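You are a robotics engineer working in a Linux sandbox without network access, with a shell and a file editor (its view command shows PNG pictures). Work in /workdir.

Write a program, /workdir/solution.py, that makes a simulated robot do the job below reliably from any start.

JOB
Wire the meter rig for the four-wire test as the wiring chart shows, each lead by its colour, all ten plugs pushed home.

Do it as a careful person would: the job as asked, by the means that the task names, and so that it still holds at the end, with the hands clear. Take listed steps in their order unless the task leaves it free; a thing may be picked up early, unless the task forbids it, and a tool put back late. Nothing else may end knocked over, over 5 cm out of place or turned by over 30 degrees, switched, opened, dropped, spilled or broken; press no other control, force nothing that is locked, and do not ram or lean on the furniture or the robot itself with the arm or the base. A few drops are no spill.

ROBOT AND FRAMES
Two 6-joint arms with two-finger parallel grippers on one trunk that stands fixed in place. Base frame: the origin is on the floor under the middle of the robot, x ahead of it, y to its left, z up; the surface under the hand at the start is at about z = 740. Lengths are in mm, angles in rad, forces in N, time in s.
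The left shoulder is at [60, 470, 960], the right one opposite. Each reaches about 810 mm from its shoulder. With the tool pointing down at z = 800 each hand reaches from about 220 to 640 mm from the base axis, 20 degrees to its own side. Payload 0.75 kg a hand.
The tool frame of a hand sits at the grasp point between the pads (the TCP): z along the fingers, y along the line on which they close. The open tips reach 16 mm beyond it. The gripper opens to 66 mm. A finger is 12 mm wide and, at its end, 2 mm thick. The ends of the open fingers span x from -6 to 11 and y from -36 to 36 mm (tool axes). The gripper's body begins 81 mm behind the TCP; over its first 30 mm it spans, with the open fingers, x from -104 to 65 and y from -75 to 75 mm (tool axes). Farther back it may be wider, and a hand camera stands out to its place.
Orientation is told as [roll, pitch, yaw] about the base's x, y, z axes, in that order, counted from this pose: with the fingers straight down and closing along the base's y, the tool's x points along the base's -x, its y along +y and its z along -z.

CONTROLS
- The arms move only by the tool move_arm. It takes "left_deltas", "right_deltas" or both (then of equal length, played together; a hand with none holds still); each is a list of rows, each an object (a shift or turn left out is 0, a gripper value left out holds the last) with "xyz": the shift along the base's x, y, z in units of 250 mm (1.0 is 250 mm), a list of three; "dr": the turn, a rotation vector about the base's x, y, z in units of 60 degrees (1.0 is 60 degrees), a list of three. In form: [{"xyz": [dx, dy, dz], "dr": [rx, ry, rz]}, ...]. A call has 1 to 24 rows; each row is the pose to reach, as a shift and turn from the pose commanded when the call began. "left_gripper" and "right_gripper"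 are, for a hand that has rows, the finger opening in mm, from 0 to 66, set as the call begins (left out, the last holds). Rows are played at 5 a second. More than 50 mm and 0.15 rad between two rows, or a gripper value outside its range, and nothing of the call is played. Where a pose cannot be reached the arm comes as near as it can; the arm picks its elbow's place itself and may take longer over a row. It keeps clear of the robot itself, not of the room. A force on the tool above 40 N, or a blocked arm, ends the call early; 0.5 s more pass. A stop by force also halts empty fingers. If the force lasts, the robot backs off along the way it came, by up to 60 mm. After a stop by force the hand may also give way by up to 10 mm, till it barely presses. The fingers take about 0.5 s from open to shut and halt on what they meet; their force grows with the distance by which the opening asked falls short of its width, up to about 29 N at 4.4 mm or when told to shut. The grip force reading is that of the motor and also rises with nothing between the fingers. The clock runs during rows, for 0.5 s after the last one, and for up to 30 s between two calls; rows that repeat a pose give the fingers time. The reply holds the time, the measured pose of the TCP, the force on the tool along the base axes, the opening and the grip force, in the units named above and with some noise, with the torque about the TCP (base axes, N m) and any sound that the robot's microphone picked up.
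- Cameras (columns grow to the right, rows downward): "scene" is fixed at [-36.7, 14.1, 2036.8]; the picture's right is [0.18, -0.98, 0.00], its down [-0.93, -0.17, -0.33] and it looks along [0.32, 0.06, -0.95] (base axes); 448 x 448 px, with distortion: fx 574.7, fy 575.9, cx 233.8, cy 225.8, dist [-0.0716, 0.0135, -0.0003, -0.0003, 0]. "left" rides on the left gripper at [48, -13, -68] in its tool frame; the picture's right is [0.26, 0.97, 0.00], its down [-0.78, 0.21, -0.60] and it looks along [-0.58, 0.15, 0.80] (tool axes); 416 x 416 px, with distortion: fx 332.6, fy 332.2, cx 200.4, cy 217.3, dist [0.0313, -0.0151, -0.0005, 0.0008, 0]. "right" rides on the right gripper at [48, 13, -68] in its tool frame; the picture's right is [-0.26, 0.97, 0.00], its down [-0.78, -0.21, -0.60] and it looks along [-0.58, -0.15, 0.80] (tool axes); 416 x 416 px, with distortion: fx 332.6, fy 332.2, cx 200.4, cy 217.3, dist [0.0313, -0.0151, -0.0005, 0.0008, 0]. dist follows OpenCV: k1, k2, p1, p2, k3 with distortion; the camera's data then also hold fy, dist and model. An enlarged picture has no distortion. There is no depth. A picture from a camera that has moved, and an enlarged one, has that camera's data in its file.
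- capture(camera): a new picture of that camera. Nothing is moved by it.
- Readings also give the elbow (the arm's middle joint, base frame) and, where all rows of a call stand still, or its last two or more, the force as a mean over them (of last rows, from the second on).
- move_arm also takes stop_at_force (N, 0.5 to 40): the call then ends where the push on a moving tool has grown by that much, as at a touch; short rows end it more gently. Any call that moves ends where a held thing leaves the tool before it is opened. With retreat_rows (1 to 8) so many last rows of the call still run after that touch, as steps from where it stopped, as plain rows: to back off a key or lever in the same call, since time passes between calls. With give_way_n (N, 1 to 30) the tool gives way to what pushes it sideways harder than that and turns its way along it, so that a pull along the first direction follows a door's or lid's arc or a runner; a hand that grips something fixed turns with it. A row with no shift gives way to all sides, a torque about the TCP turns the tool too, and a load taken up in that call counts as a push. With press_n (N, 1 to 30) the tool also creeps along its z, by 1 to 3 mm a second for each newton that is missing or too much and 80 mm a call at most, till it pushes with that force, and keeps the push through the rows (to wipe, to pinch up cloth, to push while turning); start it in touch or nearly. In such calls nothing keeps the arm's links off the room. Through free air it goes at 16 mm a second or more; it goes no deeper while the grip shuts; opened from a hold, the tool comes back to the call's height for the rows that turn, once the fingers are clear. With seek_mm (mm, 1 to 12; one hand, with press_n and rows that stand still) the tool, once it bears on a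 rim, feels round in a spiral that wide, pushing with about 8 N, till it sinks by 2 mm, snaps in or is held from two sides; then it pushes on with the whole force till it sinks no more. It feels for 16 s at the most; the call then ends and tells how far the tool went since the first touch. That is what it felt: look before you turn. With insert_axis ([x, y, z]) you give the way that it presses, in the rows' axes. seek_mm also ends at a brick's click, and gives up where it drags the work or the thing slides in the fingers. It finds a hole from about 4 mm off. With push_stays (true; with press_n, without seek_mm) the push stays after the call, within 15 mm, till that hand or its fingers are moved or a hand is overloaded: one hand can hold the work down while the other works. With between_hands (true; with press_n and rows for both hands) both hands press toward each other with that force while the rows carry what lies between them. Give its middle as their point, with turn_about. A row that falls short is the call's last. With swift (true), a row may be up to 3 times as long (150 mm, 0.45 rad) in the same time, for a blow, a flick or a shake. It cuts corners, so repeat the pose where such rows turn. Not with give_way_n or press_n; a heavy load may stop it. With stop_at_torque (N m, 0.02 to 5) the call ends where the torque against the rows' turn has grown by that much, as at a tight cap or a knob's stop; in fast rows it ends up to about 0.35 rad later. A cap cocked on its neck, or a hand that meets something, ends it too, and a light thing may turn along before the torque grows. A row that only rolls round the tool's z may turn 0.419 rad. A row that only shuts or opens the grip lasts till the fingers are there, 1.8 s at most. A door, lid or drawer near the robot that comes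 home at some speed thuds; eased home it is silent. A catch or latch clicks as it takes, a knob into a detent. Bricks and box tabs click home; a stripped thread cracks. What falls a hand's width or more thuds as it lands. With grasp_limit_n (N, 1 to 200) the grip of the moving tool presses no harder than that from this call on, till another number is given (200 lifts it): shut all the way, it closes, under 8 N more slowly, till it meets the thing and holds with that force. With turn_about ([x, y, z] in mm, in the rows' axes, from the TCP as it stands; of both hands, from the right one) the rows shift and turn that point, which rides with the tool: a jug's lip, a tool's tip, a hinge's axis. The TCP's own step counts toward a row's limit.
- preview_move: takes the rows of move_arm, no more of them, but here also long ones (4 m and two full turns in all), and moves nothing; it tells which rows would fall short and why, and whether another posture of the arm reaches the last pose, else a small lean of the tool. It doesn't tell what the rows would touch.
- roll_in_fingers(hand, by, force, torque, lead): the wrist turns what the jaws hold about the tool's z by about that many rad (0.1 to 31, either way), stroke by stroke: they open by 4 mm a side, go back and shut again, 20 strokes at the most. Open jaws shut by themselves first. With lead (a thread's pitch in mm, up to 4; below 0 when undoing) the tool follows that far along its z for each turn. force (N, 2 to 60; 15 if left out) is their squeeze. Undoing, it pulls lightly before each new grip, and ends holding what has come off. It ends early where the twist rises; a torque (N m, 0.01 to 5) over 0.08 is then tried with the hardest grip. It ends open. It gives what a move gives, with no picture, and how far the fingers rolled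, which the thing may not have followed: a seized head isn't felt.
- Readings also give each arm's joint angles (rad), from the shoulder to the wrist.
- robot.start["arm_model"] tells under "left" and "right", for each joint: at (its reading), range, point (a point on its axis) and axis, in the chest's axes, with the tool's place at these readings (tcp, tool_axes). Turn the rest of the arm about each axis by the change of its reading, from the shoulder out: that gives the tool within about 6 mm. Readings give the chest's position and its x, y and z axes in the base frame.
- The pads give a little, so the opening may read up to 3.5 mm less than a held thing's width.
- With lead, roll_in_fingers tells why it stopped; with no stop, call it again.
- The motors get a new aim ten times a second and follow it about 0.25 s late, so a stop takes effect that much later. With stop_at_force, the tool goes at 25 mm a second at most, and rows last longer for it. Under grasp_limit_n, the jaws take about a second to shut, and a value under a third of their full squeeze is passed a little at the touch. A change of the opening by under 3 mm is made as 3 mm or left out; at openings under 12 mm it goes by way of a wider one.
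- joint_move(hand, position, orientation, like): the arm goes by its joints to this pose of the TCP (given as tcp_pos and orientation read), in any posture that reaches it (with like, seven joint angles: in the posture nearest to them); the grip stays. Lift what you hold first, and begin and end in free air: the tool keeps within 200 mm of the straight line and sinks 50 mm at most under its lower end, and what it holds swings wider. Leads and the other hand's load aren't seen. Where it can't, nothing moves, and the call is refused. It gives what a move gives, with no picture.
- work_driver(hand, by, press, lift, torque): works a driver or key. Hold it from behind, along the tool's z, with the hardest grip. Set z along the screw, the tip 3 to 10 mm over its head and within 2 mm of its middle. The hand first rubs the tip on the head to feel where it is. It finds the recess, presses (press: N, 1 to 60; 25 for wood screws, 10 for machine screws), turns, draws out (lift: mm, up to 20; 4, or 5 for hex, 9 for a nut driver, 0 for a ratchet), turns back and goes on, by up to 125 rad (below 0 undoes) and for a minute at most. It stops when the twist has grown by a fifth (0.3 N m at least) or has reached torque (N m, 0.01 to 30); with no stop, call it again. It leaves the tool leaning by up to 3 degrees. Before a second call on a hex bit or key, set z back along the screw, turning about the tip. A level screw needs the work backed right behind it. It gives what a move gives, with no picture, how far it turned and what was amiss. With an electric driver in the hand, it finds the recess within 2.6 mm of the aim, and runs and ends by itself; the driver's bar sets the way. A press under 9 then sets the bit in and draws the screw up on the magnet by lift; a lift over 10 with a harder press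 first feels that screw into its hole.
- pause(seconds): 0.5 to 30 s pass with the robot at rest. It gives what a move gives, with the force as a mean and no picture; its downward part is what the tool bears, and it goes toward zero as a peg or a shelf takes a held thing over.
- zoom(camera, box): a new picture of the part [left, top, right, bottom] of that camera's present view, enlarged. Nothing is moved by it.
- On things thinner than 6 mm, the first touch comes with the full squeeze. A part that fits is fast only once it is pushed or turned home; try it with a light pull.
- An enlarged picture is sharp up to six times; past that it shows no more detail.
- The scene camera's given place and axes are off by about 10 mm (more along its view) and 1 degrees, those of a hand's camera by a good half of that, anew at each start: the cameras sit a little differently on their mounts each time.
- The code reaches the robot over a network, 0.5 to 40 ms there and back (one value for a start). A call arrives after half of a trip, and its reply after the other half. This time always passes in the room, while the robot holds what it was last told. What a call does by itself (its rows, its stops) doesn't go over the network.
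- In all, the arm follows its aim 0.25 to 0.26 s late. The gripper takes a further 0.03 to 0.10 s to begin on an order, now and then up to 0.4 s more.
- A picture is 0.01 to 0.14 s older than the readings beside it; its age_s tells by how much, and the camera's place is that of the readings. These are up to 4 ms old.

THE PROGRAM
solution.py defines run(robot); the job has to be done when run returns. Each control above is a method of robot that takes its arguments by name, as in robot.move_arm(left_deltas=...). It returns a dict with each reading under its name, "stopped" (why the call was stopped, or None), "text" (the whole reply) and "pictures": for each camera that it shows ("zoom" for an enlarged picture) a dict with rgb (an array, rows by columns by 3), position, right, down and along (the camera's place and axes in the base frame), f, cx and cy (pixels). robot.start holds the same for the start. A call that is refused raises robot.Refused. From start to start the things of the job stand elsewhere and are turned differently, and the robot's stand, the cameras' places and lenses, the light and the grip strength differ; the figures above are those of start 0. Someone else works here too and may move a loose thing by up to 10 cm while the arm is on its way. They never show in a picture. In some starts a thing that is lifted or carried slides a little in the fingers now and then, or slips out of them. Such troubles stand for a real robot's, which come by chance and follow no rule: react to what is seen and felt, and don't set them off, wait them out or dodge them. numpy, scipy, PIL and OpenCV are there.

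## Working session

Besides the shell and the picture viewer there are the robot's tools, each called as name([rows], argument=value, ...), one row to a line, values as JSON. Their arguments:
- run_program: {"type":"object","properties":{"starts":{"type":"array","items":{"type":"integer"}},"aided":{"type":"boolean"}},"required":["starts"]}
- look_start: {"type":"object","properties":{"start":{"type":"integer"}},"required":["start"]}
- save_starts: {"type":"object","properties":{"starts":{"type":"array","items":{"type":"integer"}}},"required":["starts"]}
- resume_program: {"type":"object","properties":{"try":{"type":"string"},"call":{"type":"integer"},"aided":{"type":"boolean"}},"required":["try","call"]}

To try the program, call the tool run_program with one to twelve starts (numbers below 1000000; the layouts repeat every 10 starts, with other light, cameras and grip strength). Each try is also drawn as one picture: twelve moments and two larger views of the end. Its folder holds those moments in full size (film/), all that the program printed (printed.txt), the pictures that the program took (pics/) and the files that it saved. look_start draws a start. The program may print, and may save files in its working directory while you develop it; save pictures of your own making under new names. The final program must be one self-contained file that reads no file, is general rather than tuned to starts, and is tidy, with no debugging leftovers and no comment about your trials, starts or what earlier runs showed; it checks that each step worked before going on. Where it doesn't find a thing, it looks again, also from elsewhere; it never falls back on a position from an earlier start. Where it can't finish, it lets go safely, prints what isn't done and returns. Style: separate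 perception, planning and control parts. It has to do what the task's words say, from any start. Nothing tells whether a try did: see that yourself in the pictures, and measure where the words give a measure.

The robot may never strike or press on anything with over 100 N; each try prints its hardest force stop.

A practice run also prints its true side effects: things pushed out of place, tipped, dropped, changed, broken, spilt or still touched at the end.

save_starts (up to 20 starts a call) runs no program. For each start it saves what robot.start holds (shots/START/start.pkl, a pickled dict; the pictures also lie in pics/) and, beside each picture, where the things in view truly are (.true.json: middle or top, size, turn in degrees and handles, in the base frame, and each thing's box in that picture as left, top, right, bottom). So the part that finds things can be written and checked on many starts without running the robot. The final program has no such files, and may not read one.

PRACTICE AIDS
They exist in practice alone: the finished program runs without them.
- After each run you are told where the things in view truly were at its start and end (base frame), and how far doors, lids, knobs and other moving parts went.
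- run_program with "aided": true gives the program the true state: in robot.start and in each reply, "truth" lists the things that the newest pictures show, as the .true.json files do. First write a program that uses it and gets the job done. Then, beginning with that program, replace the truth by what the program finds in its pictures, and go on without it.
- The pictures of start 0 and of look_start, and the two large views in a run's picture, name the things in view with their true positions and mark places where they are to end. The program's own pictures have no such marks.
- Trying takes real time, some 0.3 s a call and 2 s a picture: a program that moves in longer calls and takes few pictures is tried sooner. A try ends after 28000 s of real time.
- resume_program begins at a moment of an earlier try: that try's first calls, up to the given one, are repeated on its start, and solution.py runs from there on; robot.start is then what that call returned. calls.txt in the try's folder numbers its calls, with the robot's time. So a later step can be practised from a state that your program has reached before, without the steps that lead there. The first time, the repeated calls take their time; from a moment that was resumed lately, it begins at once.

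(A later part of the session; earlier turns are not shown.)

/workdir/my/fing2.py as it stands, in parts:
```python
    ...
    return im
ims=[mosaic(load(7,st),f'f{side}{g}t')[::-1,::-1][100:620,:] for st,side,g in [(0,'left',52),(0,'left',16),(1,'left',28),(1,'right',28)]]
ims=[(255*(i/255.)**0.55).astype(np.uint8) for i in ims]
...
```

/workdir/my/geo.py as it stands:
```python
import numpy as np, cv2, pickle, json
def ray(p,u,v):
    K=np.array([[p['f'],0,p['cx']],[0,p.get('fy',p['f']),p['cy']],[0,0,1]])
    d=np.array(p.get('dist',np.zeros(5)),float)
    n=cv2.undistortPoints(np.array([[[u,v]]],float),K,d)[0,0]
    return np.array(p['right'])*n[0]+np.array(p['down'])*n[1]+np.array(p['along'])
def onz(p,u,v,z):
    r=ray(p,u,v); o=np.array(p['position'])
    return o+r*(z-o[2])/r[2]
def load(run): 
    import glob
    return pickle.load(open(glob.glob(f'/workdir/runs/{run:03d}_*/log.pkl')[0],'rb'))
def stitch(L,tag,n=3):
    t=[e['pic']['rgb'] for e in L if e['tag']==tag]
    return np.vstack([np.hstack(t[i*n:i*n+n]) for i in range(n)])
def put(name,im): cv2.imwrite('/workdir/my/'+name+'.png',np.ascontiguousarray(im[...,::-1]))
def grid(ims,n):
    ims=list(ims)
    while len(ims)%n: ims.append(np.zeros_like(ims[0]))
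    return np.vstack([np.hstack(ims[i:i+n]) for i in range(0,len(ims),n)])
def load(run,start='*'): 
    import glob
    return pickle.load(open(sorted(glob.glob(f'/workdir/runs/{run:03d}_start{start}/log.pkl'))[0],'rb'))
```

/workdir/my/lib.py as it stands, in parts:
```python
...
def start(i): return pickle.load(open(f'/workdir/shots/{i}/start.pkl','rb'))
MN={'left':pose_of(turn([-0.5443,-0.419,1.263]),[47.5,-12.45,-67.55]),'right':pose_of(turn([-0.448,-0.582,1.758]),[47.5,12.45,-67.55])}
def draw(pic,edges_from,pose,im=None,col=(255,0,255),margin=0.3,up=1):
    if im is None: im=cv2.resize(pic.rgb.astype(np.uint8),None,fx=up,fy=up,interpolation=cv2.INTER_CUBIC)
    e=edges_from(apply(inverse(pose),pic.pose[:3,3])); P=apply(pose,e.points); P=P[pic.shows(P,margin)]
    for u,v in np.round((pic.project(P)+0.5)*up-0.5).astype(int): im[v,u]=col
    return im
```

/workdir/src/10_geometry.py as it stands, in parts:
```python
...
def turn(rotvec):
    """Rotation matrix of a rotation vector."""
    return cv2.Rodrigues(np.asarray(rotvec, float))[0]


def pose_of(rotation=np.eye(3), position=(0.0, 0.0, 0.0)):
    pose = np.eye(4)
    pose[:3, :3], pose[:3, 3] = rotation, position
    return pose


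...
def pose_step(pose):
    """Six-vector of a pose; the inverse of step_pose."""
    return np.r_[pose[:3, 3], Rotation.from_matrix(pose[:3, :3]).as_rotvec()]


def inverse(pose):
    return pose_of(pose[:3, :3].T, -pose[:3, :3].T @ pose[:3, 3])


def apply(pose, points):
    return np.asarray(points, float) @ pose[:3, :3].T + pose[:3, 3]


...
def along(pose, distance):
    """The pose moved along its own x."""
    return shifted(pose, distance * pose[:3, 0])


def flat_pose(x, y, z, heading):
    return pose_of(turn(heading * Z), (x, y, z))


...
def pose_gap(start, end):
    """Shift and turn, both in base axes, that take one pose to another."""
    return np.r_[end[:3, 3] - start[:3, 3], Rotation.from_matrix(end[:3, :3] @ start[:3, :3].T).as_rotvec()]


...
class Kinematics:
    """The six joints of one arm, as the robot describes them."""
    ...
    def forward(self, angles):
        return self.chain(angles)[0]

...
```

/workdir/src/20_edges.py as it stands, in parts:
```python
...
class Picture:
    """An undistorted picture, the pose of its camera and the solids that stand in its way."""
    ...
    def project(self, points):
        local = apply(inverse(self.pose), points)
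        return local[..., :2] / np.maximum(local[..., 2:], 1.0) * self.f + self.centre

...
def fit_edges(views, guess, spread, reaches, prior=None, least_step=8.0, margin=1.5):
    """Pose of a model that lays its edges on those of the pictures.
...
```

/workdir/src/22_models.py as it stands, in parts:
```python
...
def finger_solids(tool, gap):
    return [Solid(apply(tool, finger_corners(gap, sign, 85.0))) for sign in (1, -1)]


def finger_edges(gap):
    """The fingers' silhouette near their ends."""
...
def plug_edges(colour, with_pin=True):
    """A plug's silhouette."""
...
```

```bash
cd /workdir && cat src/20_edges.py src/22_models.py my/lib.py exp/base.py
```

```text
# ======================================================================
# Perception: pictures and edge fitting
# ======================================================================


class Picture:
    """An undistorted picture, the pose of its camera and the solids that stand in its way."""

    def __init__(self, data, pose, blockers=()):
        self.rgb = data["rgb"].astype(np.float32)
        self.f, self.centre = data["f"], np.array([data["cx"], data["cy"]])
        self.pose, self.blockers = pose, blockers
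        self.blurred = {}

    def project(self, points):
        local = apply(inverse(self.pose), points)
        return local[..., :2] / np.maximum(local[..., 2:], 1.0) * self.f + self.centre

    def shows(self, points, margin=0.0):
        """Which points are in the picture and clear, by the margin, of what stands in its way."""
        pixels = self.project(points)
        shown = np.all((pixels >= 3.0) & (pixels <= PICTURE_SIZE - 4.0), axis=-1)
        for solid in self.blockers:
            shown[shown] = ~solid.crossed(self.pose[:3, 3], points[shown], margin)
        return shown

    def sample(self, pixels, blur):
        """Colours at a two-dimensional array of pixels."""
        blur = round(blur, 1)
        if blur not in self.blurred:
            self.blurred[blur] = cv2.GaussianBlur(self.rgb, (0, 0), blur)
        return cv2.remap(self.blurred[blur], pixels.astype(np.float32), None, cv2.INTER_LINEAR,
                         borderMode=cv2.BORDER_REPLICATE)


def reported_camera(data):
    axes = np.transpose([data["right"], data["down"], data["along"]])
    return pose_of(Rotation.from_matrix(axes).as_matrix(), data["position"])


class Solid:
    """A convex body given by its corners."""

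    def __init__(self, corners):
        self.corners = np.asarray(corners, float)
        self.planes = np.unique(ConvexHull(self.corners).equations.round(5), axis=0)

    def crossed(self, eye, points, margin=0.0, beyond=False):
        """Which lines of sight from the eye to the points (or on past them) meet the body."""
        height = self.planes[:, :3] @ eye + self.planes[:, 3] - margin
        rate = (points - eye) @ self.planes[:, :3].T
        at = -height / np.where(np.abs(rate) < 1e-9, 1e-9, rate)
        enter = np.where(rate < 0, at, 0.0).max(-1)
        leave = np.where(rate >= 0, at, np.inf).min(-1)
        return enter < (leave if beyond else np.minimum(leave, 1.0))

    def outline(self, eye, spacing):
        """Points of the silhouette from the eye, with their outward directions."""
        sight = self.corners - eye
        ahead = unit(unit(sight).mean(0))
        across = np.linalg.svd(ahead[None])[2][1:]
        flat = sight @ across.T / (sight @ ahead)[:, None]
        ring = self.corners[ConvexHull(flat).vertices]
        edges = np.roll(ring, -1, axis=0) - ring
        ends = np.r_[0.0, np.cumsum(np.linalg.norm(edges, axis=1))]
        walked = np.arange(spacing / 2, ends[-1], spacing)
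        index = np.searchsorted(ends, walked) - 1
        points = ring[index] + unit(edges[index]) * (walked - ends[index])[:, None]
        outward = unit(np.cross(edges[index], points - eye))
        outward *= np.sign(np.sum(outward * (points - self.corners.mean(0)), axis=1))[:, None]
        return points, outward, unit(edges[index])


Edges = namedtuple("Edges", "points outward tangents contrast")
Fit = namedtuple("Fit", "pose information found share")


def join_edges(parts):
    return Edges(*(np.vstack(column) for column in zip(*parts)))


def pick_edges(edges, keep):
    return Edges(*(column[keep] for column in edges))


def search_edges(picture, pixels, normals, contrast, reach):
    """Distance along each normal to where the colour falls by its contrast, and the step's size."""
    blur = max(0.7, reach / 8.0)
    spacing = max(0.5, reach / 12.0)
    count = int(np.ceil(reach / spacing))
    offsets = np.arange(-count - 2, count + 3) * spacing
    profile = picture.sample(pixels[:, None] + offsets[None, :, None] * normals[:, None], blur)
    level = np.einsum("nkc,nc->nk", profile, contrast)
    fall = (level[:, :-2] - level[:, 2:]) / (2 * spacing) * 2.5 * np.hypot(blur, 0.8)
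    offsets = offsets[1:-1]
    peak = (fall[:, 1:-1] >= fall[:, :-2]) & (fall[:, 1:-1] >= fall[:, 2:])
    favour = np.exp(-0.5 * (offsets[1:-1] / reach) ** 2)
    best = np.argmax(np.where(peak, fall[:, 1:-1] * favour, -np.inf), axis=1) + 1
    rows = np.arange(len(best))
    before, top, after = fall[rows, best - 1], fall[rows, best], fall[rows, best + 1]
    fine = 0.5 * (before - after) / np.minimum(before - 2 * top + after, -1e-6)
    return offsets[best] + np.clip(fine, -1, 1) * spacing, np.where(peak.any(1), top, 0.0)


def fit_edges(views, guess, spread, reaches, prior=None, least_step=8.0, margin=1.5):
    """Pose of a model that lays its edges on those of the pictures.

    A view is a picture and a function giving the edges seen from an eye (both in model axes).
    The spread says how far the pose may lie from the prior; the reaches (mm) narrow the search.
    """
    pose, prior = guess.copy(), guess if prior is None else prior
    stiffness = np.diag(1.0 / np.square(spread))
    information, found, share = np.zeros((6, 6)), 0, 0.0
    for reach in reaches:
        rows, misses, steps, limits = [], [], [], []
        for picture, edges_from in views:
            eye = apply(inverse(pose), picture.pose[:3, 3])
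            edges = edges_from(eye)
            edges = pick_edges(edges, picture.shows(apply(pose, edges.points), margin))
            if not len(edges.points):
                continue
            pixels = picture.project(apply(pose, edges.points))
            slopes = np.stack([picture.project(apply(pose, edges.points + 0.01 * axis)) - pixels
                               for axis in (X, Y, Z)], axis=-1) / 0.01
            run = unit(np.einsum("nij,nj->ni", slopes, edges.tangents))
            normals = np.stack([run[:, 1], -run[:, 0]], axis=1)
            normals *= np.sign(np.einsum("ni,nij,nj->n", normals, slopes, edges.outward))[:, None]
            scale = picture.f / np.median(np.linalg.norm(edges.points - eye, axis=1))
            reach_px = max(2.0, reach * scale)
            miss, step = search_edges(picture, pixels, normals, edges.contrast, reach_px)
            push = np.einsum("ni,nij->nj", normals, slopes)
            noise = max(0.5, 0.08 * scale)
            rows.append(np.hstack([push, np.cross(edges.points, push)]) / noise)
            misses.append(miss / noise)
            steps.append(step)
            limits.append(np.full(len(miss), max(1.0, 0.3 * reach_px / noise)))
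        if not rows:
            return Fit(pose, information, 0, 0.0)
        rows, misses, steps, limits = np.vstack(rows), *map(np.concatenate, (misses, steps, limits))
        trust = np.clip(steps / least_step - 0.7, 0.0, 1.0) / EDGES_PER_CLUE
        change, away = np.zeros(6), pose_step(inverse(prior) @ pose)
        for widen in (3.0, 1.7, 1.0, 1.0):
            weights = trust / (1.0 + ((misses - rows @ change) / (limits * widen)) ** 2) ** 2
            information = rows.T @ (rows * weights[:, None])
            change = np.linalg.solve(information + stiffness, rows.T @ (weights * misses) - stiffness @ away)
        pose = pose @ step_pose(change)
        agree = (steps > least_step) & (np.abs(misses - rows @ change) < 2.5)
        found, share = int(agree.sum()), float(agree.mean())
    return Fit(pose, information, found, share)
# ======================================================================
# Perception: what the fingers, the plugs and the rig look like
# ======================================================================

DARK, BLUE, WHITE, GREY = (38, 38, 38), (55, 90, 145), (205, 202, 192), (140, 143, 150)
RED, ORANGE, BRIGHT = (165, 40, 38), (245, 185, 95), (240, 238, 232)

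# What sets a lead's colour off from its surroundings, as weights on red, green and blue.
LEAD_CONTRAST = {
    "black": (-0.33, -0.33, -0.33),
    "red": (1.0, -0.5, -0.5),
    "yellow": (0.5, 0.5, -1.0),
    "green": (-0.6, 1.0, -0.4),
    "blue": (-0.6, -0.4, 1.0),
}
PIN_CONTRAST = (0.33, 0.33, 0.33)


def finger_corners(gap, sign, height):
    """Corners, in the tool frame, of the last stretch of one finger."""
    corners = []
    for up in (0.0, height):
        for x in (TIP_FRONT - 0.36 * up, TIP_REAR + 0.194 * up):
            for y in (0.099 * up, TIP_THICKNESS + 0.449 * up):
                corners.append((x, sign * (gap / 2 - 0.06 + y), TIP_Z - up))
    return np.array(corners)


def finger_solids(tool, gap):
    return [Solid(apply(tool, finger_corners(gap, sign, 85.0))) for sign in (1, -1)]


def finger_edges(gap):
    """The fingers' silhouette near their ends."""
    solids = [Solid(finger_corners(gap, sign, 40.0)) for sign in (1, -1)]

    def edges_from(eye):
        parts = []
        for solid in solids:
            points, outward, tangents = solid.outline(eye, 0.5)
            edges = Edges(points, outward, tangents, np.tile(LEAD_CONTRAST["black"], (len(points), 1)))
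            parts.append(pick_edges(edges, points[:, 2] > TIP_Z - 33.0))
        return join_edges(parts)
    return edges_from


def lathe(profile, square=0.0):
    """A solid about the x axis from (x, radius) pairs; square pushes its four quarters apart."""
    angles = np.radians(np.add.outer(np.arange(0, 360, 90), [1.0, 30.0, 60.0, 89.0])).ravel()
    ring = np.c_[np.cos(angles), np.sin(angles)]
    return Solid([(x, *point) for x, radius in profile for point in ring * radius + np.sign(ring) * square])


PLUG_BODY = lathe([(-BODY_LENGTH, 1.4), (0.9 - BODY_LENGTH, 2.2), (-0.9, 2.2), (0.0, 1.4)], BODY_HALF - 2.2)
PLUG_RELIEF = lathe([(-BODY_LENGTH - RELIEF_LENGTH, 2.7), (-BODY_LENGTH, 4.3)])
PLUG_PIN = lathe([(0.0, 1.9), (8.0, 2.1), (PIN_LENGTH - 2.5, 1.95), (PIN_LENGTH, 1.0)])


def plug_edges(colour, with_pin=True):
    """A plug's silhouette."""
    solids = [PLUG_BODY, PLUG_RELIEF] + [PLUG_PIN] * with_pin

    def edges_from(eye):
        parts = []
        for solid in solids:
            points, outward, tangents = solid.outline(eye, 0.5)
            keep = np.hypot(points[:, 1], points[:, 2]) > (0.0 if solid is PLUG_PIN else 2.0)
            for other in solids:
                if other is not solid:
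                    keep &= ~other.crossed(eye, points, 0.3, beyond=True)
            if solid is PLUG_RELIEF:
                keep &= ~CORD_STUB.crossed(eye, points, 0.3, beyond=True)
            contrast = PIN_CONTRAST if solid is PLUG_PIN else LEAD_CONTRAST[colour]
            parts.append(pick_edges(Edges(points, outward, tangents, np.tile(contrast, (len(points), 1))), keep))
        return join_edges(parts)
    return edges_from


CORD_STUB = lathe([(-BODY_LENGTH - RELIEF_LENGTH - 15.0, 2.0), (-BODY_LENGTH - RELIEF_LENGTH, 1.6)])


def bar(y, v, width, height):
    return np.array([(-1, -1), (1, -1), (1, 1), (-1, 1)]) * (width / 2, height / 2) + (y, v)


def cross(y, v, size, stroke):
    long, short = size / 2, stroke / 2
    quarter = np.array([(long, -short), (long, short), (short, short)])
    return np.vstack([quarter @ np.linalg.matrix_power([[0, 1], [-1, 0]], k) for k in range(4)]) + (y, v)


def disc(y, v, radius):
    angles = np.linspace(0, 2 * np.pi, 60, endpoint=False)
    return np.c_[np.cos(angles), np.sin(angles)] * radius + (y, v)


def rig_prints():
    """The shapes printed on the rig: (on its top?, polygon in y and x or z, colour, ground)."""
    prints = [(True, bar(193.0, 73.0, 60.0, 20.0), DARK, BLUE),
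              (True, bar(-51.0, 65.0, 54.3, 14.4), ORANGE, DARK),
              (True, bar(-51.0, 65.0, 56.0, 16.1), DARK, GREY)]
    for y in (9.0, -111.0):
        prints.append((True, bar(y, 47.0, 1.2, 35.0), DARK, GREY))
    for y in (91.0, -193.0):
        prints.append((True, bar(y, 61.1, 74.4, 50.4), BRIGHT, DARK))
        prints.append((True, bar(y, 61.1, 76.0, 52.0), DARK, WHITE))
    for socket, y in enumerate(SOCKET_Y):
        ground = BLUE if socket < 2 else GREY if 4 <= socket < 8 else WHITE
        ink = BRIGHT if socket < 2 else DARK
        prints.append((False, disc(y, 0.0, 9.0), RED if socket in RED_SOCKETS else DARK, ground))
        if ground is GREY:
            continue
        if socket in RED_SOCKETS:
            prints += [(True, cross(y + 0.15, 17.1, 10.8, 2.2), ink, ground),
                       (False, cross(y + 0.15, -18.3, 8.2, 1.7), ink, ground)]
        else:
            prints += [(True, bar(y + 0.15, 20.8, 16.2, 3.4), ink, ground),
                       (False, bar(y + 0.15, -15.4, 12.3, 2.5), ink, ground)]
    return prints


def print_edges(on_top, polygon, colour, ground):
    sides = np.roll(polygon, -1, axis=0) - polygon
    lengths = np.linalg.norm(sides, axis=1)
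    places, runs = [], []
    for start, side, length in zip(polygon, sides, lengths):
        count = max(1, int((length - 1.0) / 1.2))
        steps = length / 2 + (np.arange(count) - (count - 1) / 2) * 1.2
        places.append(start + np.outer(steps, side / length))
        runs.append(np.tile(side / length, (count, 1)))
    places, runs = np.vstack(places), np.vstack(runs)
    plane = np.array([Y, X if on_top else Z])
    contrast = unit(np.subtract(colour, ground)) / np.sqrt(3.0)
    return Edges(places @ plane + on_top * RIG_TOP * Z, np.c_[runs[:, 1], -runs[:, 0]] @ plane, runs @ plane,
                 np.tile(contrast, (len(places), 1)))


RIG_EDGES = join_edges([print_edges(*shape) for shape in rig_prints()])


def rig_edges(eye):
    """The printed edges on those faces of the rig that are seen steeply enough."""
    sight = unit(eye - RIG_EDGES.points)
    steep = np.where(RIG_EDGES.points[:, 0] > 0, sight[:, 2], -sight[:, 0])
    return pick_edges(RIG_EDGES, steep > 0.2)
import sys,glob,pickle,json,time; sys.path.insert(0,'/workdir/my')
from geo import load,put,grid
for f in sorted(glob.glob('/workdir/src/*.py')): exec(compile(open(f).read(),f,'exec'))
np.set_printoptions(precision=2,suppress=True,linewidth=200)
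def start(i): return pickle.load(open(f'/workdir/shots/{i}/start.pkl','rb'))
MN={'left':pose_of(turn([-0.5443,-0.419,1.263]),[47.5,-12.45,-67.55]),'right':pose_of(turn([-0.448,-0.582,1.758]),[47.5,12.45,-67.55])}
def draw(pic,edges_from,pose,im=None,col=(255,0,255),margin=0.3,up=1):
    if im is None: im=cv2.resize(pic.rgb.astype(np.uint8),None,fx=up,fy=up,interpolation=cv2.INTER_CUBIC)
    e=edges_from(apply(inverse(pose),pic.pose[:3,3])); P=apply(pose,e.points); P=P[pic.shows(P,margin)]
    for u,v in np.round((pic.project(P)+0.5)*up-0.5).astype(int): im[v,u]=col
    return im
import numpy as np, time, pickle, cv2
from scipy.spatial.transform import Rotation as Rot
R0=np.diag([-1.,1,-1])
def Rof(rpy): return Rot.from_euler('xyz',rpy).as_matrix()@R0
LOG=[]
class Arm:
    def __init__(s,robot,side):
        s.robot=robot; s.side=side; s.upd(robot.start); s.cp=s.p.copy(); s.cR=s.R.copy()
    def upd(s,r):
        s.r=r; s.p=np.array(r[s.side+'_tcp_pos']); s.rpy=np.array(r[s.side+'_orientation']); s.R=Rof(s.rpy)
        s.f=np.array(r[s.side+'_ft_force']); s.gap=r[s.side+'_finger_gap']; s.q=np.array(r[s.side+'_joint angles'])
    def rel(s,d,w=(0,0,0),step=25,hold=0,n=None,grip=None,**kw):
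        d=np.array(d,float); w=np.array(w,float)
        n=n or int(max(1,np.ceil(np.linalg.norm(d)/step),np.ceil(np.linalg.norm(w)/0.12)))
        n=min(n,24-hold)
        rows=[{'xyz':list(d*min(i,n)/n/250),'dr':list(w*min(i,n)/n/(np.pi/3))} for i in range(1,n+1+hold)]
        kw[s.side+'_deltas']=rows
        if grip is not None: kw[s.side+'_gripper']=grip
        r=s.robot.move_arm(**kw); s.upd(r); s.cp=s.cp+d; s.cR=Rot.from_rotvec(w).as_matrix()@s.cR
        return r
    def goto(s,p,rpy=(0,0,0),**kw):
        return s.rel(np.array(p)-s.cp,Rot.from_matrix(Rof(rpy)@s.cR.T).as_rotvec(),**kw)
    def state(s): return f"{s.side} cmd {s.cp.round(1)} p {s.p} rpy {s.rpy} f {s.f} gap {s.gap}"
    def shot(s,tag,box=None):
        r=s.robot.zoom(camera=s.side,box=list(box or [0,0,416,416]))
        pic=r['pictures']['zoom']
        LOG.append(dict(tag=tag,side=s.side,pic=pic,p=s.p.copy(),R=s.R.copy(),q=s.q.copy(),cp=s.cp.copy(),gap=s.gap,f=s.f.copy(),truth=r.get('truth'),box=box))
        return pic
    def tiles(s,tag,n=2):
        w=416//n
        for i in range(n):
            for j in range(n): s.shot(tag,[j*w,i*w,j*w+w,i*w+w])
def save(): pickle.dump(LOG,open('log.pkl','wb'))
def Rtool(yaw,pitch=0,roll=0):
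    """heading yaw (rad), roll about heading axis, pitch forward"""
    return Rot.from_euler('z',yaw).as_matrix()@Rot.from_euler('x',roll).as_matrix()@Rot.from_euler('y',-pitch).as_matrix()@R0
def go(A,p,R,**kw): return A.rel(np.array(p)-A.cp,Rot.from_matrix(R@A.cR.T).as_rotvec(),**kw)
np.set_printoptions(precision=3,suppress=True,linewidth=200)
```

View /workdir/start0/pics/000_scene.png

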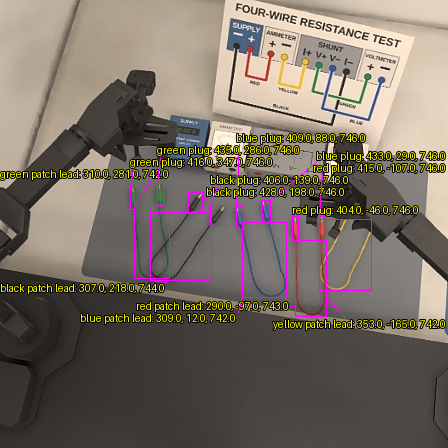

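View /workdir/my/scenes3.png

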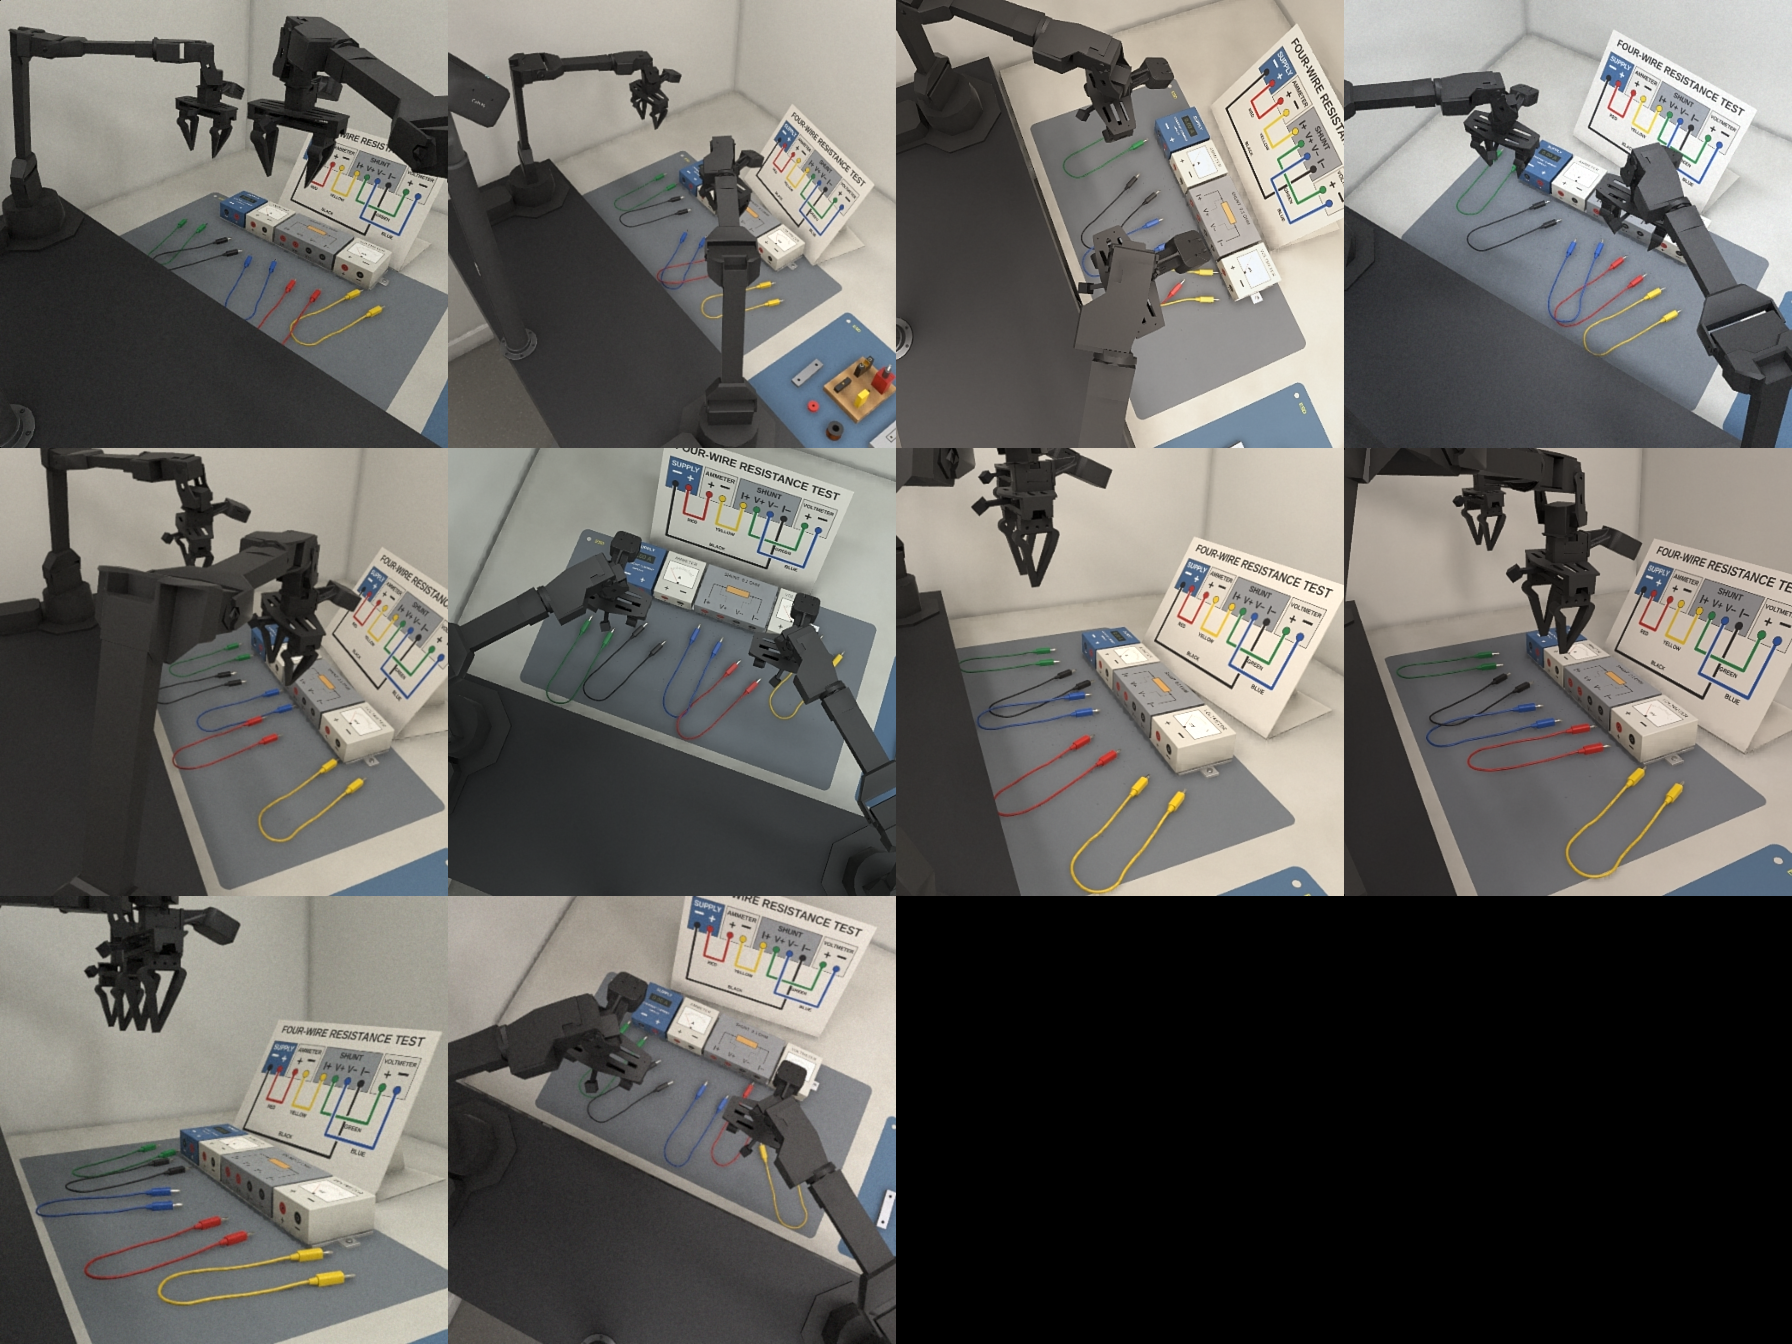

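```bash
cd /workdir && cat my/geo.py my/t_rig.py exp/e4.py exp/e5.py exp/e3.py; python3 - <<'E'
import json,glob,pickle
for i in range(10):
    s=pickle.load(open(f'shots/{i}/start.pkl','rb'))
    T={}
    for f in glob.glob(f'shots/{i}/pics/*.true.json'):
        d=json.load(open(f))
        for t in (d if isinstance(d,list) else d.get('things',d)):
            T[json.dumps({k:v for k,v in t.items() if k!='box'})]=1
    print(i,s['left_tcp_pos'],s['right_tcp_pos'],len(T))
    if i==0:
        for k in T: print(k)
E
```

```text
import numpy as np, cv2, pickle, json
def ray(p,u,v):
    K=np.array([[p['f'],0,p['cx']],[0,p.get('fy',p['f']),p['cy']],[0,0,1]])
    d=np.array(p.get('dist',np.zeros(5)),float)
    n=cv2.undistortPoints(np.array([[[u,v]]],float),K,d)[0,0]
    return np.array(p['right'])*n[0]+np.array(p['down'])*n[1]+np.array(p['along'])
def onz(p,u,v,z):
    r=ray(p,u,v); o=np.array(p['position'])
    return o+r*(z-o[2])/r[2]
def load(run): 
    import glob
    return pickle.load(open(glob.glob(f'/workdir/runs/{run:03d}_*/log.pkl')[0],'rb'))
def stitch(L,tag,n=3):
    t=[e['pic']['rgb'] for e in L if e['tag']==tag]
    return np.vstack([np.hstack(t[i*n:i*n+n]) for i in range(n)])
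def put(name,im): cv2.imwrite('/workdir/my/'+name+'.png',np.ascontiguousarray(im[...,::-1]))
def grid(ims,n):
    ims=list(ims)
    while len(ims)%n: ims.append(np.zeros_like(ims[0]))
    return np.vstack([np.hstack(ims[i:i+n]) for i in range(0,len(ims),n)])
def load(run,start='*'): 
    import glob
    return pickle.load(open(sorted(glob.glob(f'/workdir/runs/{run:03d}_start{start}/log.pkl'))[0],'rb'))
exec(open('my/lib.py').read())
S=pickle.load(open('my/sfm.pkl','rb')); L=load(6); Rr,o=pickle.load(open('my/frame.pkl','rb'))
k=40/39.
allv=[]
for i,t in enumerate(S['tags']):
    es=[e for e in L if e['tag']==t+'t']; side=es[0]['side']
    cam=pose_of(Rr.T@S['Rs'][i],Rr.T@(S['Os'][i]-o)*k+[0,48.4,22.1])
    tool=cam@inverse(pose_of(position=[-5.4,-.7,10] if side=='left' else [1.7,1,0])@MN[side])
    pics=[Picture(e['pic'],cam,finger_solids(tool,66)) for e in es]
    t0=time.time(); f=fit_edges([(p,rig_edges) for p in pics],np.eye(4),[5,5,5,.05,.05,.05],[2,1,0.6,0.6],margin=2)
    print(t,f.found,round(f.share,2),pose_step(inverse(cam)@f.pose@cam)*[1,1,1,57,57,57],round(time.time()-t0,2))
    allv.append((pics,f.pose))
pickle.dump([(p) for _,p in allv],open('my/rigposes.pkl','wb'))
# per-shape residuals
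prints=rig_prints(); E=[print_edges(*s) for s in prints]
for s,e in zip(prints,E):
    A=[];b=[]
    for pics,pose in allv:
        for p in pics:
            eye=apply(inverse(pose),p.pose[:3,3]); sight=unit(eye-e.points)
            ee=pick_edges(e,p.shows(apply(pose,e.points),2)&((sight[:,2] if s[0] else -sight[:,0])>0.25))
            if len(ee.points)<5: continue
            px=p.project(apply(pose,ee.points)); sl=np.stack([p.project(apply(pose,ee.points+0.01*a))-px for a in (X,Y,Z)],-1)/0.01
            run=unit(np.einsum('nij,nj->ni',sl,ee.tangents)); n=np.c_[run[:,1],-run[:,0]]; n*=np.sign(np.einsum('ni,nij,nj->n',n,sl,ee.outward))[:,None]
            m,st=search_edges(p,px,n,ee.contrast,2.5); push=np.einsum('ni,nij->nj',n,sl); ok=(st>12)&(np.abs(m)<2)
            A.append(np.c_[push,(push*ee.outward).sum(1),np.ones(len(m))][ok]); b.append(m[ok])
    A=np.vstack(A);b=np.concatenate(b); x=np.linalg.lstsq(A,b,rcond=None)[0]
    print(s[0],s[1].mean(0),len(s[1]),len(b),'shift xyz,grow mm,px',x,'rms',np.std(b-A@x).round(2))
def run(robot):
    L=Arm(robot,'left'); R=Arm(robot,'right')
    rng=np.random.default_rng(0)
    MV=[]
    for A,B,sg in [(L,R,1),(R,L,-1)]:
        K=Kin(robot.start,A.side)
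        go(B,[330,-330*sg,1000],Rtool(0))
        qc=K.ik(A.cp,A.cR,A.q[J6])[0]
        def mv(p,Rt,tag,**kw):
            nonlocal qc
            q,e=K.ik(np.array(p,float),Rt,qc)
            if e>0.1 or q[2]<0.45: print('skip',tag,p,q); return False
            qc=q; r=go(A,p,Rt,**kw)
            if r['stopped']: print(tag,r['stopped'])
            MV.append(dict(side=A.side,tag=tag,qc=q,q=A.q[J6],p=A.p,R=A.R,cp=A.cp,cR=A.cR,f=A.f,t=r[A.side+'_ft_torque']))
            return True
        k=0
        ys=[230,150,70,0] if sg>0 else [-150,-90,-30]
        for y in ys:
            for (x,z,yaw,th,roll) in [(440,880,0,15,0),(470,830,0,25,0),(480,900,-25*sg,0,0),(430,840,-15*sg,25,0),(480,800,0,15,-20*sg),(450,850,15*sg,20,-10*sg)]:
                Rt=Rtool(np.radians(yaw),np.radians(th),-np.radians(-roll))
                if mv([x,y,z],Rt,'view',hold=4):
                    A.shot(f'{A.side}{k}'); A.tiles(f'{A.side}{k}t',2); k+=1
        c=np.array([480,130*sg,830.]); Rt=Rtool(0,np.radians(15))
        mv(c,Rt,'id',hold=2)
        for i in range(60):
            s=[1,3,10][i%3]
            mv(A.cp*0.8+c*0.2+rng.normal(size=3)*s,rv(rng.normal(size=3)*s*0.004)@Rt,'id',hold=1)
        go(A,[400,200*sg,950],Rtool(0))
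    save(); pickle.dump(MV,open('mv.pkl','wb'))
def run(robot):
    L=Arm(robot,'left'); R=Arm(robot,'right')
    for A,sg in [(L,1),(R,-1)]:
        go(A,[480,400*sg,950],Rtool(0.5*sg,np.radians(40)),hold=2)
        for g in [66,52,40,28,16]:
            A.rel([0,0,0],hold=4,grip=g); print(A.state())
            A.shot(f'f{A.side}{g}'); A.tiles(f'f{A.side}{g}t',2)
        A.rel([0,0,0],hold=2,grip=66)
    c=np.array([416,347,746.])
    if abs(robot.start['left_tcp_pos'][0]-404.6)<1:
      for k,(yaw,th) in enumerate([(18,0),(18,-25),(70,-20),(108,10),(-40,0),(-70,20),(18,25)]):
        Rt=Rtool(np.radians(yaw),np.radians(th))
        cam=np.array([47.6,-12.5,-67.5]); d=np.array([-0.5,0.15,0.85])
        p=c-Rt@(cam+d*160)
        print(go(L,p,Rt,hold=4)['stopped'],L.state())
        L.shot(f'p{k}'); L.shot(f'p{k}z',[118,105,288,275])
    save()
def run(robot):
    L=Arm(robot,'left'); R=Arm(robot,'right')
    for A,c,yaw in [(L,[435,286,746],13),(R,[459,-232,746],-18)]:
      for th in [0,15,30]:
        h=np.array([np.cos(np.radians(yaw)),np.sin(np.radians(yaw)),0])
        Rt=Rtool(np.radians(yaw),np.radians(th))
        tip=np.array(c)-6*h; tip[2]=740
        p=tip-16*Rt[:,2]
        go(A,p+[0,0,50],Rt,hold=2,grip=40); print(A.state()); A.shot(f'{A.side}{th}pre')
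        for dz in [20,10,6,2,-2,-6,-10]:
            go(A,p+[0,0,dz],Rt,hold=1); print(dz,A.state())
            if A.p[2]-A.cp[2]>7: break
        A.shot(f'{A.side}{th}down')
        A.rel([0,0,2],hold=1); print(A.state())
        A.rel([0,0,0],hold=4,grip=0); print('closed',A.state(),A.r[A.side+'_finger_force'])
        A.shot(f'{A.side}{th}closed')
        A.rel([0,0,30],hold=2); print('lifted',A.state())
        A.shot(f'{A.side}{th}lift'); A.shot(f'{A.side}{th}liftz',[120,80,328,288])
        print([t for t in LOG[-1]['truth'] if 'plug' in t['name']])
        A.rel([0,0,-29],hold=2)
        A.rel([0,0,0],hold=3,grip=40)
        A.rel([0,0,50],hold=0)
    save()
0 [404.6, 274.9, 1021.7] [335.5, -106.4, 1021.9] 15
{"name": "black patch lead", "centre": [307.0, 218.0, 744.0], "corners": [[236.0, 223.0, 743.0], [382.0, 151.0, 746.0], [403.0, 208.0, 746.0], [252.0, 269.0, 746.0]], "top_z": 747.0}
{"name": "black plug", "centre": [428.0, 198.0, 746.0], "size": [12.0, 12.0, 57.0], "yaw": -111.0, "tilt": 90, "foot_top_z": [740.0, 752.0]}
{"name": "black plug", "centre": [406.0, 139.0, 746.0], "size": [12.0, 12.0, 57.0], "yaw": -116.0, "tilt": 90, "foot_top_z": [740.0, 752.0]}
{"name": "red patch lead", "centre": [290.0, -97.0, 743.0], "corners": [[215.0, -87.0, 742.0], [216.0, -125.0, 742.0], [387.0, -110.0, 746.0], [377.0, -51.0, 746.0]], "top_z": 746.0}
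{"name": "red plug", "centre": [404.0, -46.0, 746.0], "size": [12.0, 12.0, 57.0], "yaw": -79.0, "tilt": 90, "foot_top_z": [740.0, 752.0]}
{"name": "red plug", "centre": [415.0, -107.0, 746.0], "size": [12.0, 12.0, 57.0], "yaw": -84.0, "tilt": 90, "foot_top_z": [740.0, 752.0]}
{"name": "yellow patch lead", "centre": [353.0, -165.0, 742.0], "corners": [[279.0, -168.0, 742.0], [433.0, -224.0, 746.0], [451.0, -163.0, 746.0], [299.0, -120.0, 742.0]], "top_z": 746.0}
{"name": "yellow plug", "centre": [478.0, -171.0, 746.0], "size": [12.0, 12.0, 57.0], "yaw": -108.0, "tilt": 90, "foot_top_z": [740.0, 752.0]}
{"name": "yellow plug", "centre": [459.0, -232.0, 746.0], "size": [12.0, 12.0, 57.0], "yaw": -108.0, "tilt": 90, "foot_top_z": [740.0, 752.0]}
{"name": "green patch lead", "centre": [310.0, 281.0, 742.0], "corners": [[234.0, 279.0, 742.0], [253.0, 237.0, 742.0], [408.0, 280.0, 746.0], [390.0, 339.0, 746.0]], "top_z": 746.0}
{"name": "green plug", "centre": [416.0, 347.0, 746.0], "size": [12.0, 12.0, 57.0], "yaw": -72.0, "tilt": 90, "foot_top_z": [740.0, 752.0]}
{"name": "green plug", "centre": [435.0, 286.0, 746.0], "size": [12.0, 12.0, 57.0], "yaw": -77.0, "tilt": 90, "foot_top_z": [740.0, 752.0]}
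{"name": "blue patch lead", "centre": [309.0, 12.0, 742.0], "corners": [[238.0, 3.0, 742.0], [255.0, -40.0, 742.0], [408.0, 19.0, 746.0], [383.0, 78.0, 746.0]], "top_z": 746.0}
{"name": "blue plug", "centre": [409.0, 88.0, 746.0], "size": [12.0, 12.0, 57.0], "yaw": -67.0, "tilt": 90, "foot_top_z": [740.0, 752.0]}
{"name": "blue plug", "centre": [433.0, 29.0, 746.0], "size": [12.0, 12.0, 57.0], "yaw": -67.0, "tilt": 90, "foot_top_z": [740.0, 752.0]}
1 [334.0, 251.7, 1101.1] [342.4, -77.6, 971.1] 16
2 [348.1, 231.5, 1068.2] [339.6, -95.1, 1039.7] 15
3 [319.2, 151.1, 1029.4] [332.6, -116.2, 1001.8] 15
4 [311.3, 167.6, 1066.5] [338.7, -97.1, 971.2] 16
5 [348.8, 230.3, 1050.3] [341.3, -84.3, 971.2] 16
6 [260.6, 126.8, 1072.8] [276.1, -81.4, 1064.5] 15
7 [312.7, 164.5, 1100.8] [333.1, -115.5, 1008.3] 15
8 [303.4, 181.0, 1086.7] [336.3, -103.5, 1006.4] 15
9 [308.5, 171.6, 1052.8] [274.7, -88.1, 1074.4] 15
```

```bash
cd /workdir && cat > my/t_fing.py <<'E'
exec(open('my/lib.py').read())
ims=[]
for st in (0,1,2):
    L=load(7,st)
    for side in ('left','right'):
        res=[]
        for gaps in ([66],[52],[40],[28],[16],[66,40,16]):
            views=[]
            for g in gaps:
                for e in L:
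                    if e['tag']==f'f{side}{g}t':
                        views.append((Picture(e['pic'],np.eye(4)),finger_edges(e['gap'])))
            t0=time.time()
            g0=inverse(MN[side])
            f=fit_edges(views,g0,[8,8,8,.012,.012,.012],[14,10,6,4,2,1,0.6,0.4,0.4])
            m=inverse(f.pose)
            print(st,side,gaps,f.found,round(f.share,2),m[:3,3]-MN[side][:3,3],np.degrees(pose_gap(MN[side],m)[3:]),round(time.time()-t0,2))
        e=[e for e in L if e['tag']==f'f{side}40'][0]
        ims.append(draw(Picture(e['pic'],np.eye(4)),finger_edges(e['gap']),f.pose)[::-1,::-1])
put('a',grid(ims,3))
E
python3 my/t_fing.py
```

```text
0 left [66] 247 1.0 [-5.36 -0.94 10.33] [-0.11  0.34  0.03] 0.16
0 left [52] 278 1.0 [-5.51 -0.89 10.48] [-0.1   0.41  0.02] 0.12
0 left [40] 306 1.0 [-5.37 -0.98 10.13] [-0.12  0.42 -0.  ] 0.12
0 left [28] 325 1.0 [-5.26 -1.08  9.8 ] [-0.14  0.44 -0.05] 0.12
0 left [16] 327 1.0 [-5.89 -0.91 11.23] [-0.14  0.43 -0.12] 0.17
0 left [66, 40, 16] 881 1.0 [-5.39 -0.73 10.19] [0.01 0.42 0.1 ] 0.56
0 right [66] 288 1.0 [ 2.04  2.26 -2.6 ] [0.04 0.01 0.56] 0.14
0 right [52] 318 1.0 [ 1.89  2.24 -2.43] [0.05 0.05 0.58] 0.14
0 right [40] 327 1.0 [ 2.03  2.34 -2.86] [0.06 0.09 0.61] 0.15
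0 right [28] 323 0.99 [ 2.2   2.47 -3.33] [0.07 0.11 0.68] 0.15
0 right [16] 326 1.0 [ 1.68  1.86 -1.96] [-0.1   0.07  0.5 ] 0.15
0 right [66, 40, 16] 940 1.0 [ 2.05  1.97 -2.73] [-0.09  0.06  0.47] 0.38
1 left [66] 280 1.0 [-1.48 -2.29 -1.1 ] [-0.75  0.35  0.14] 0.13
1 left [52] 310 1.0 [-1.5  -2.3  -1.14] [-0.76  0.38  0.13] 0.14
1 left [40] 327 1.0 [-1.52 -2.33 -1.17] [-0.77  0.4   0.12] 0.14
1 left [28] 327 1.0 [-1.53 -2.39 -1.21] [-0.79  0.42  0.07] 0.15
1 left [16] 327 1.0 [-1.47 -2.46 -1.4 ] [-0.79  0.43  0.02] 0.15
1 left [66, 40, 16] 931 1.0 [-1.48 -2.21 -1.14] [-0.72  0.38  0.16] 0.42
1 right [66] 265 1.0 [-2.02  2.34  4.41] [-0.05 -0.06  0.1 ] 0.14
1 right [52] 294 0.99 [-2.05  2.34  4.36] [-0.05 -0.03  0.11] 0.15
1 right [40] 314 1.0 [-2.08  2.38  4.31] [-0.04  0.01  0.14] 0.15
1 right [28] 321 0.98 [-2.1   2.45  4.22] [-0.02  0.05  0.2 ] 0.15
1 right [16] 321 0.98 [-2.    2.46  3.93] [-0.05  0.07  0.22] 0.15
1 right [66, 40, 16] 901 0.99 [-2.03  2.18  4.32] [-0.13 -0.02  0.05] 0.44
2 left [66] 269 1.0 [-6.76  2.56  0.57] [ 0.14 -0.11  0.2 ] 0.14
2 left [52] 296 1.0 [-6.83  2.62  0.48] [ 0.16 -0.02  0.22] 0.15
2 left [40] 322 1.0 [-6.74  2.54  0.2 ] [ 0.14 -0.01  0.19] 0.15
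2 left [28] 327 1.0 [-6.93  2.51  0.75] [ 0.09 -0.02  0.14] 0.16
2 left [16] 330 1.0 [-6.77  2.31  0.21] [ 0.05 -0.    0.03] 0.16
2 left [66, 40, 16] 921 1.0 [-6.75  2.67  0.46] [ 0.19 -0.07  0.23] 0.44
2 right [66] 268 0.98 [0.31 2.77 2.69] [ 0.12 -0.24  0.02] 0.14
2 right [52] 300 0.99 [0.3  2.78 2.68] [ 0.13 -0.23  0.03] 0.14
2 right [40] 316 0.99 [0.33 2.91 2.41] [ 0.17 -0.17  0.1 ] 0.14
2 right [28] 320 0.98 [0.   2.89 3.08] [ 0.18 -0.17  0.18] 0.15
2 right [16] 325 1.0 [0.33 2.5  2.57] [-0.01 -0.17 -0.06] 0.14
2 right [66, 40, 16] 909 0.99 [0.37 2.59 2.59] [ 0.03 -0.23 -0.03] 0.42
```

View /workdir/my/a.png

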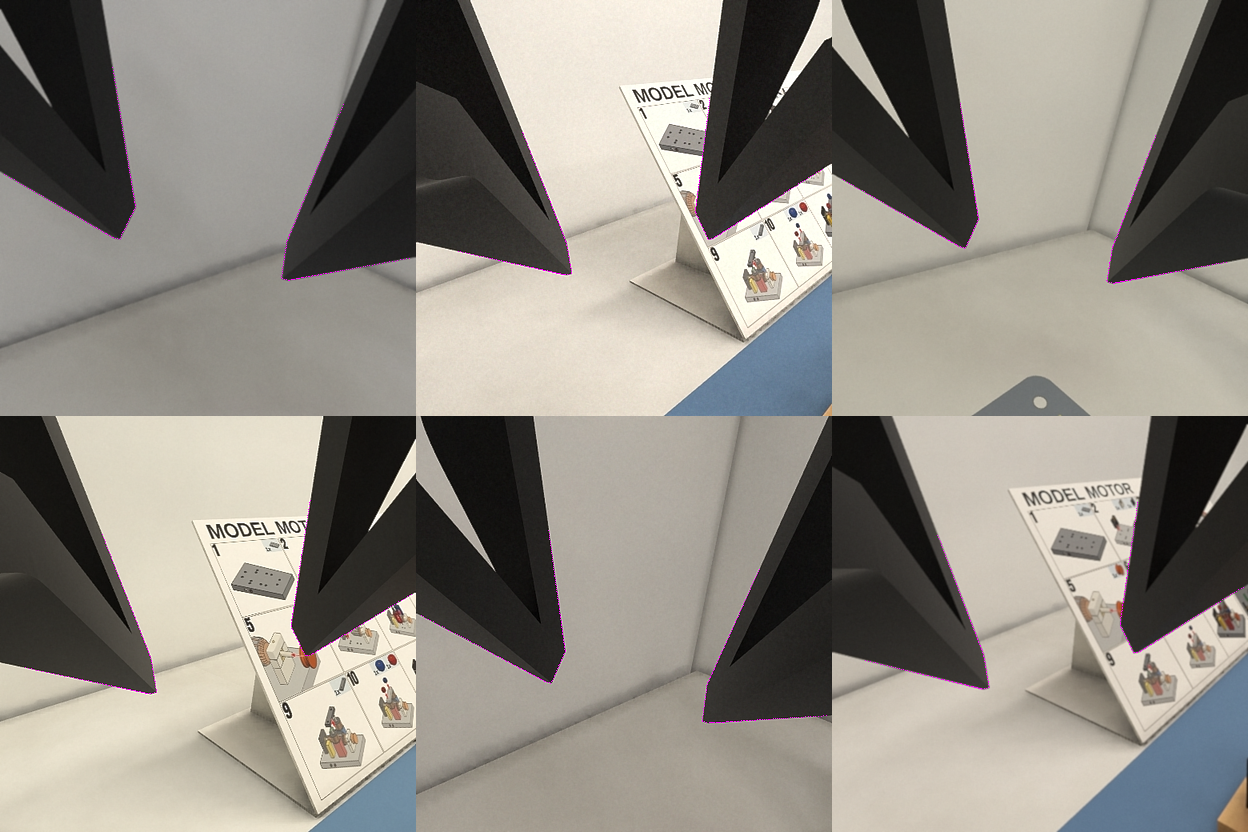

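```bash
cd /workdir && cat > my/t_plug.py <<'E'
exec(open('my/lib.py').read())
L=load(7,0); s=start(0); K=Kinematics(s,'left')
off=np.radians([-0.91,0,-0.16,1.16,2.21,2.34]); M=pose_of(position=[-5.4,-.7,10.2])@MN['left']; M[:3,:3]=turn(np.radians([0,0.4,0.1]))@M[:3,:3]
h=np.radians(18); g=along(flat_pose(416,347,746,h),28.5-15)
ims=[];views=[]
for e in L:
    if e['tag'][0]=='p' and e['tag'][-1]=='z':
        tool=K.forward(e['q'][K.MOVING]+off); p=Picture(e['pic'],tool@M,finger_solids(tool,66))
        f=fit_edges([(p,plug_edges('green'))],g,[10,10,10,.02,.02,.2],[10,6,3,1.5,0.8,0.5])
        print(e['tag'],f.found,round(f.share,2),pose_step(inverse(g)@f.pose)*[1,1,1,57,57,57])
        c=p.project(apply(f.pose,[-14,0,0])); im=draw(p,plug_edges('green'),f.pose,up=2)
        c=(c*2).astype(int); im=np.pad(im,((300,300),(300,300),(0,0)))[c[1]+50:c[1]+550,c[0]+50:c[0]+550]
        ims.append(im[::-1,::-1])
put('a',grid(ims,4))
E
python3 my/t_plug.py
```

```text
p0z 245 0.88 [-5.05  4.64  0.63  1.98 -1.68 -0.31]
p1z 269 0.92 [-5.19  4.9   0.37  2.   -0.25  0.07]
p2z 258 0.9 [-4.59  4.47  0.91  2.21  0.56  0.3 ]
p3z 192 0.68 [-6.82  8.59 -3.71  0.67  0.64  0.54]
p4z 241 0.87 [-5.42  4.7   0.71 -2.35 -2.23  0.39]
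p5z 163 0.58 [-5.    3.85  0.04  0.02 -0.35 -0.89]
p6z 214 0.85 [-3.29  5.31 -0.    0.4  -2.57 -0.55]
```

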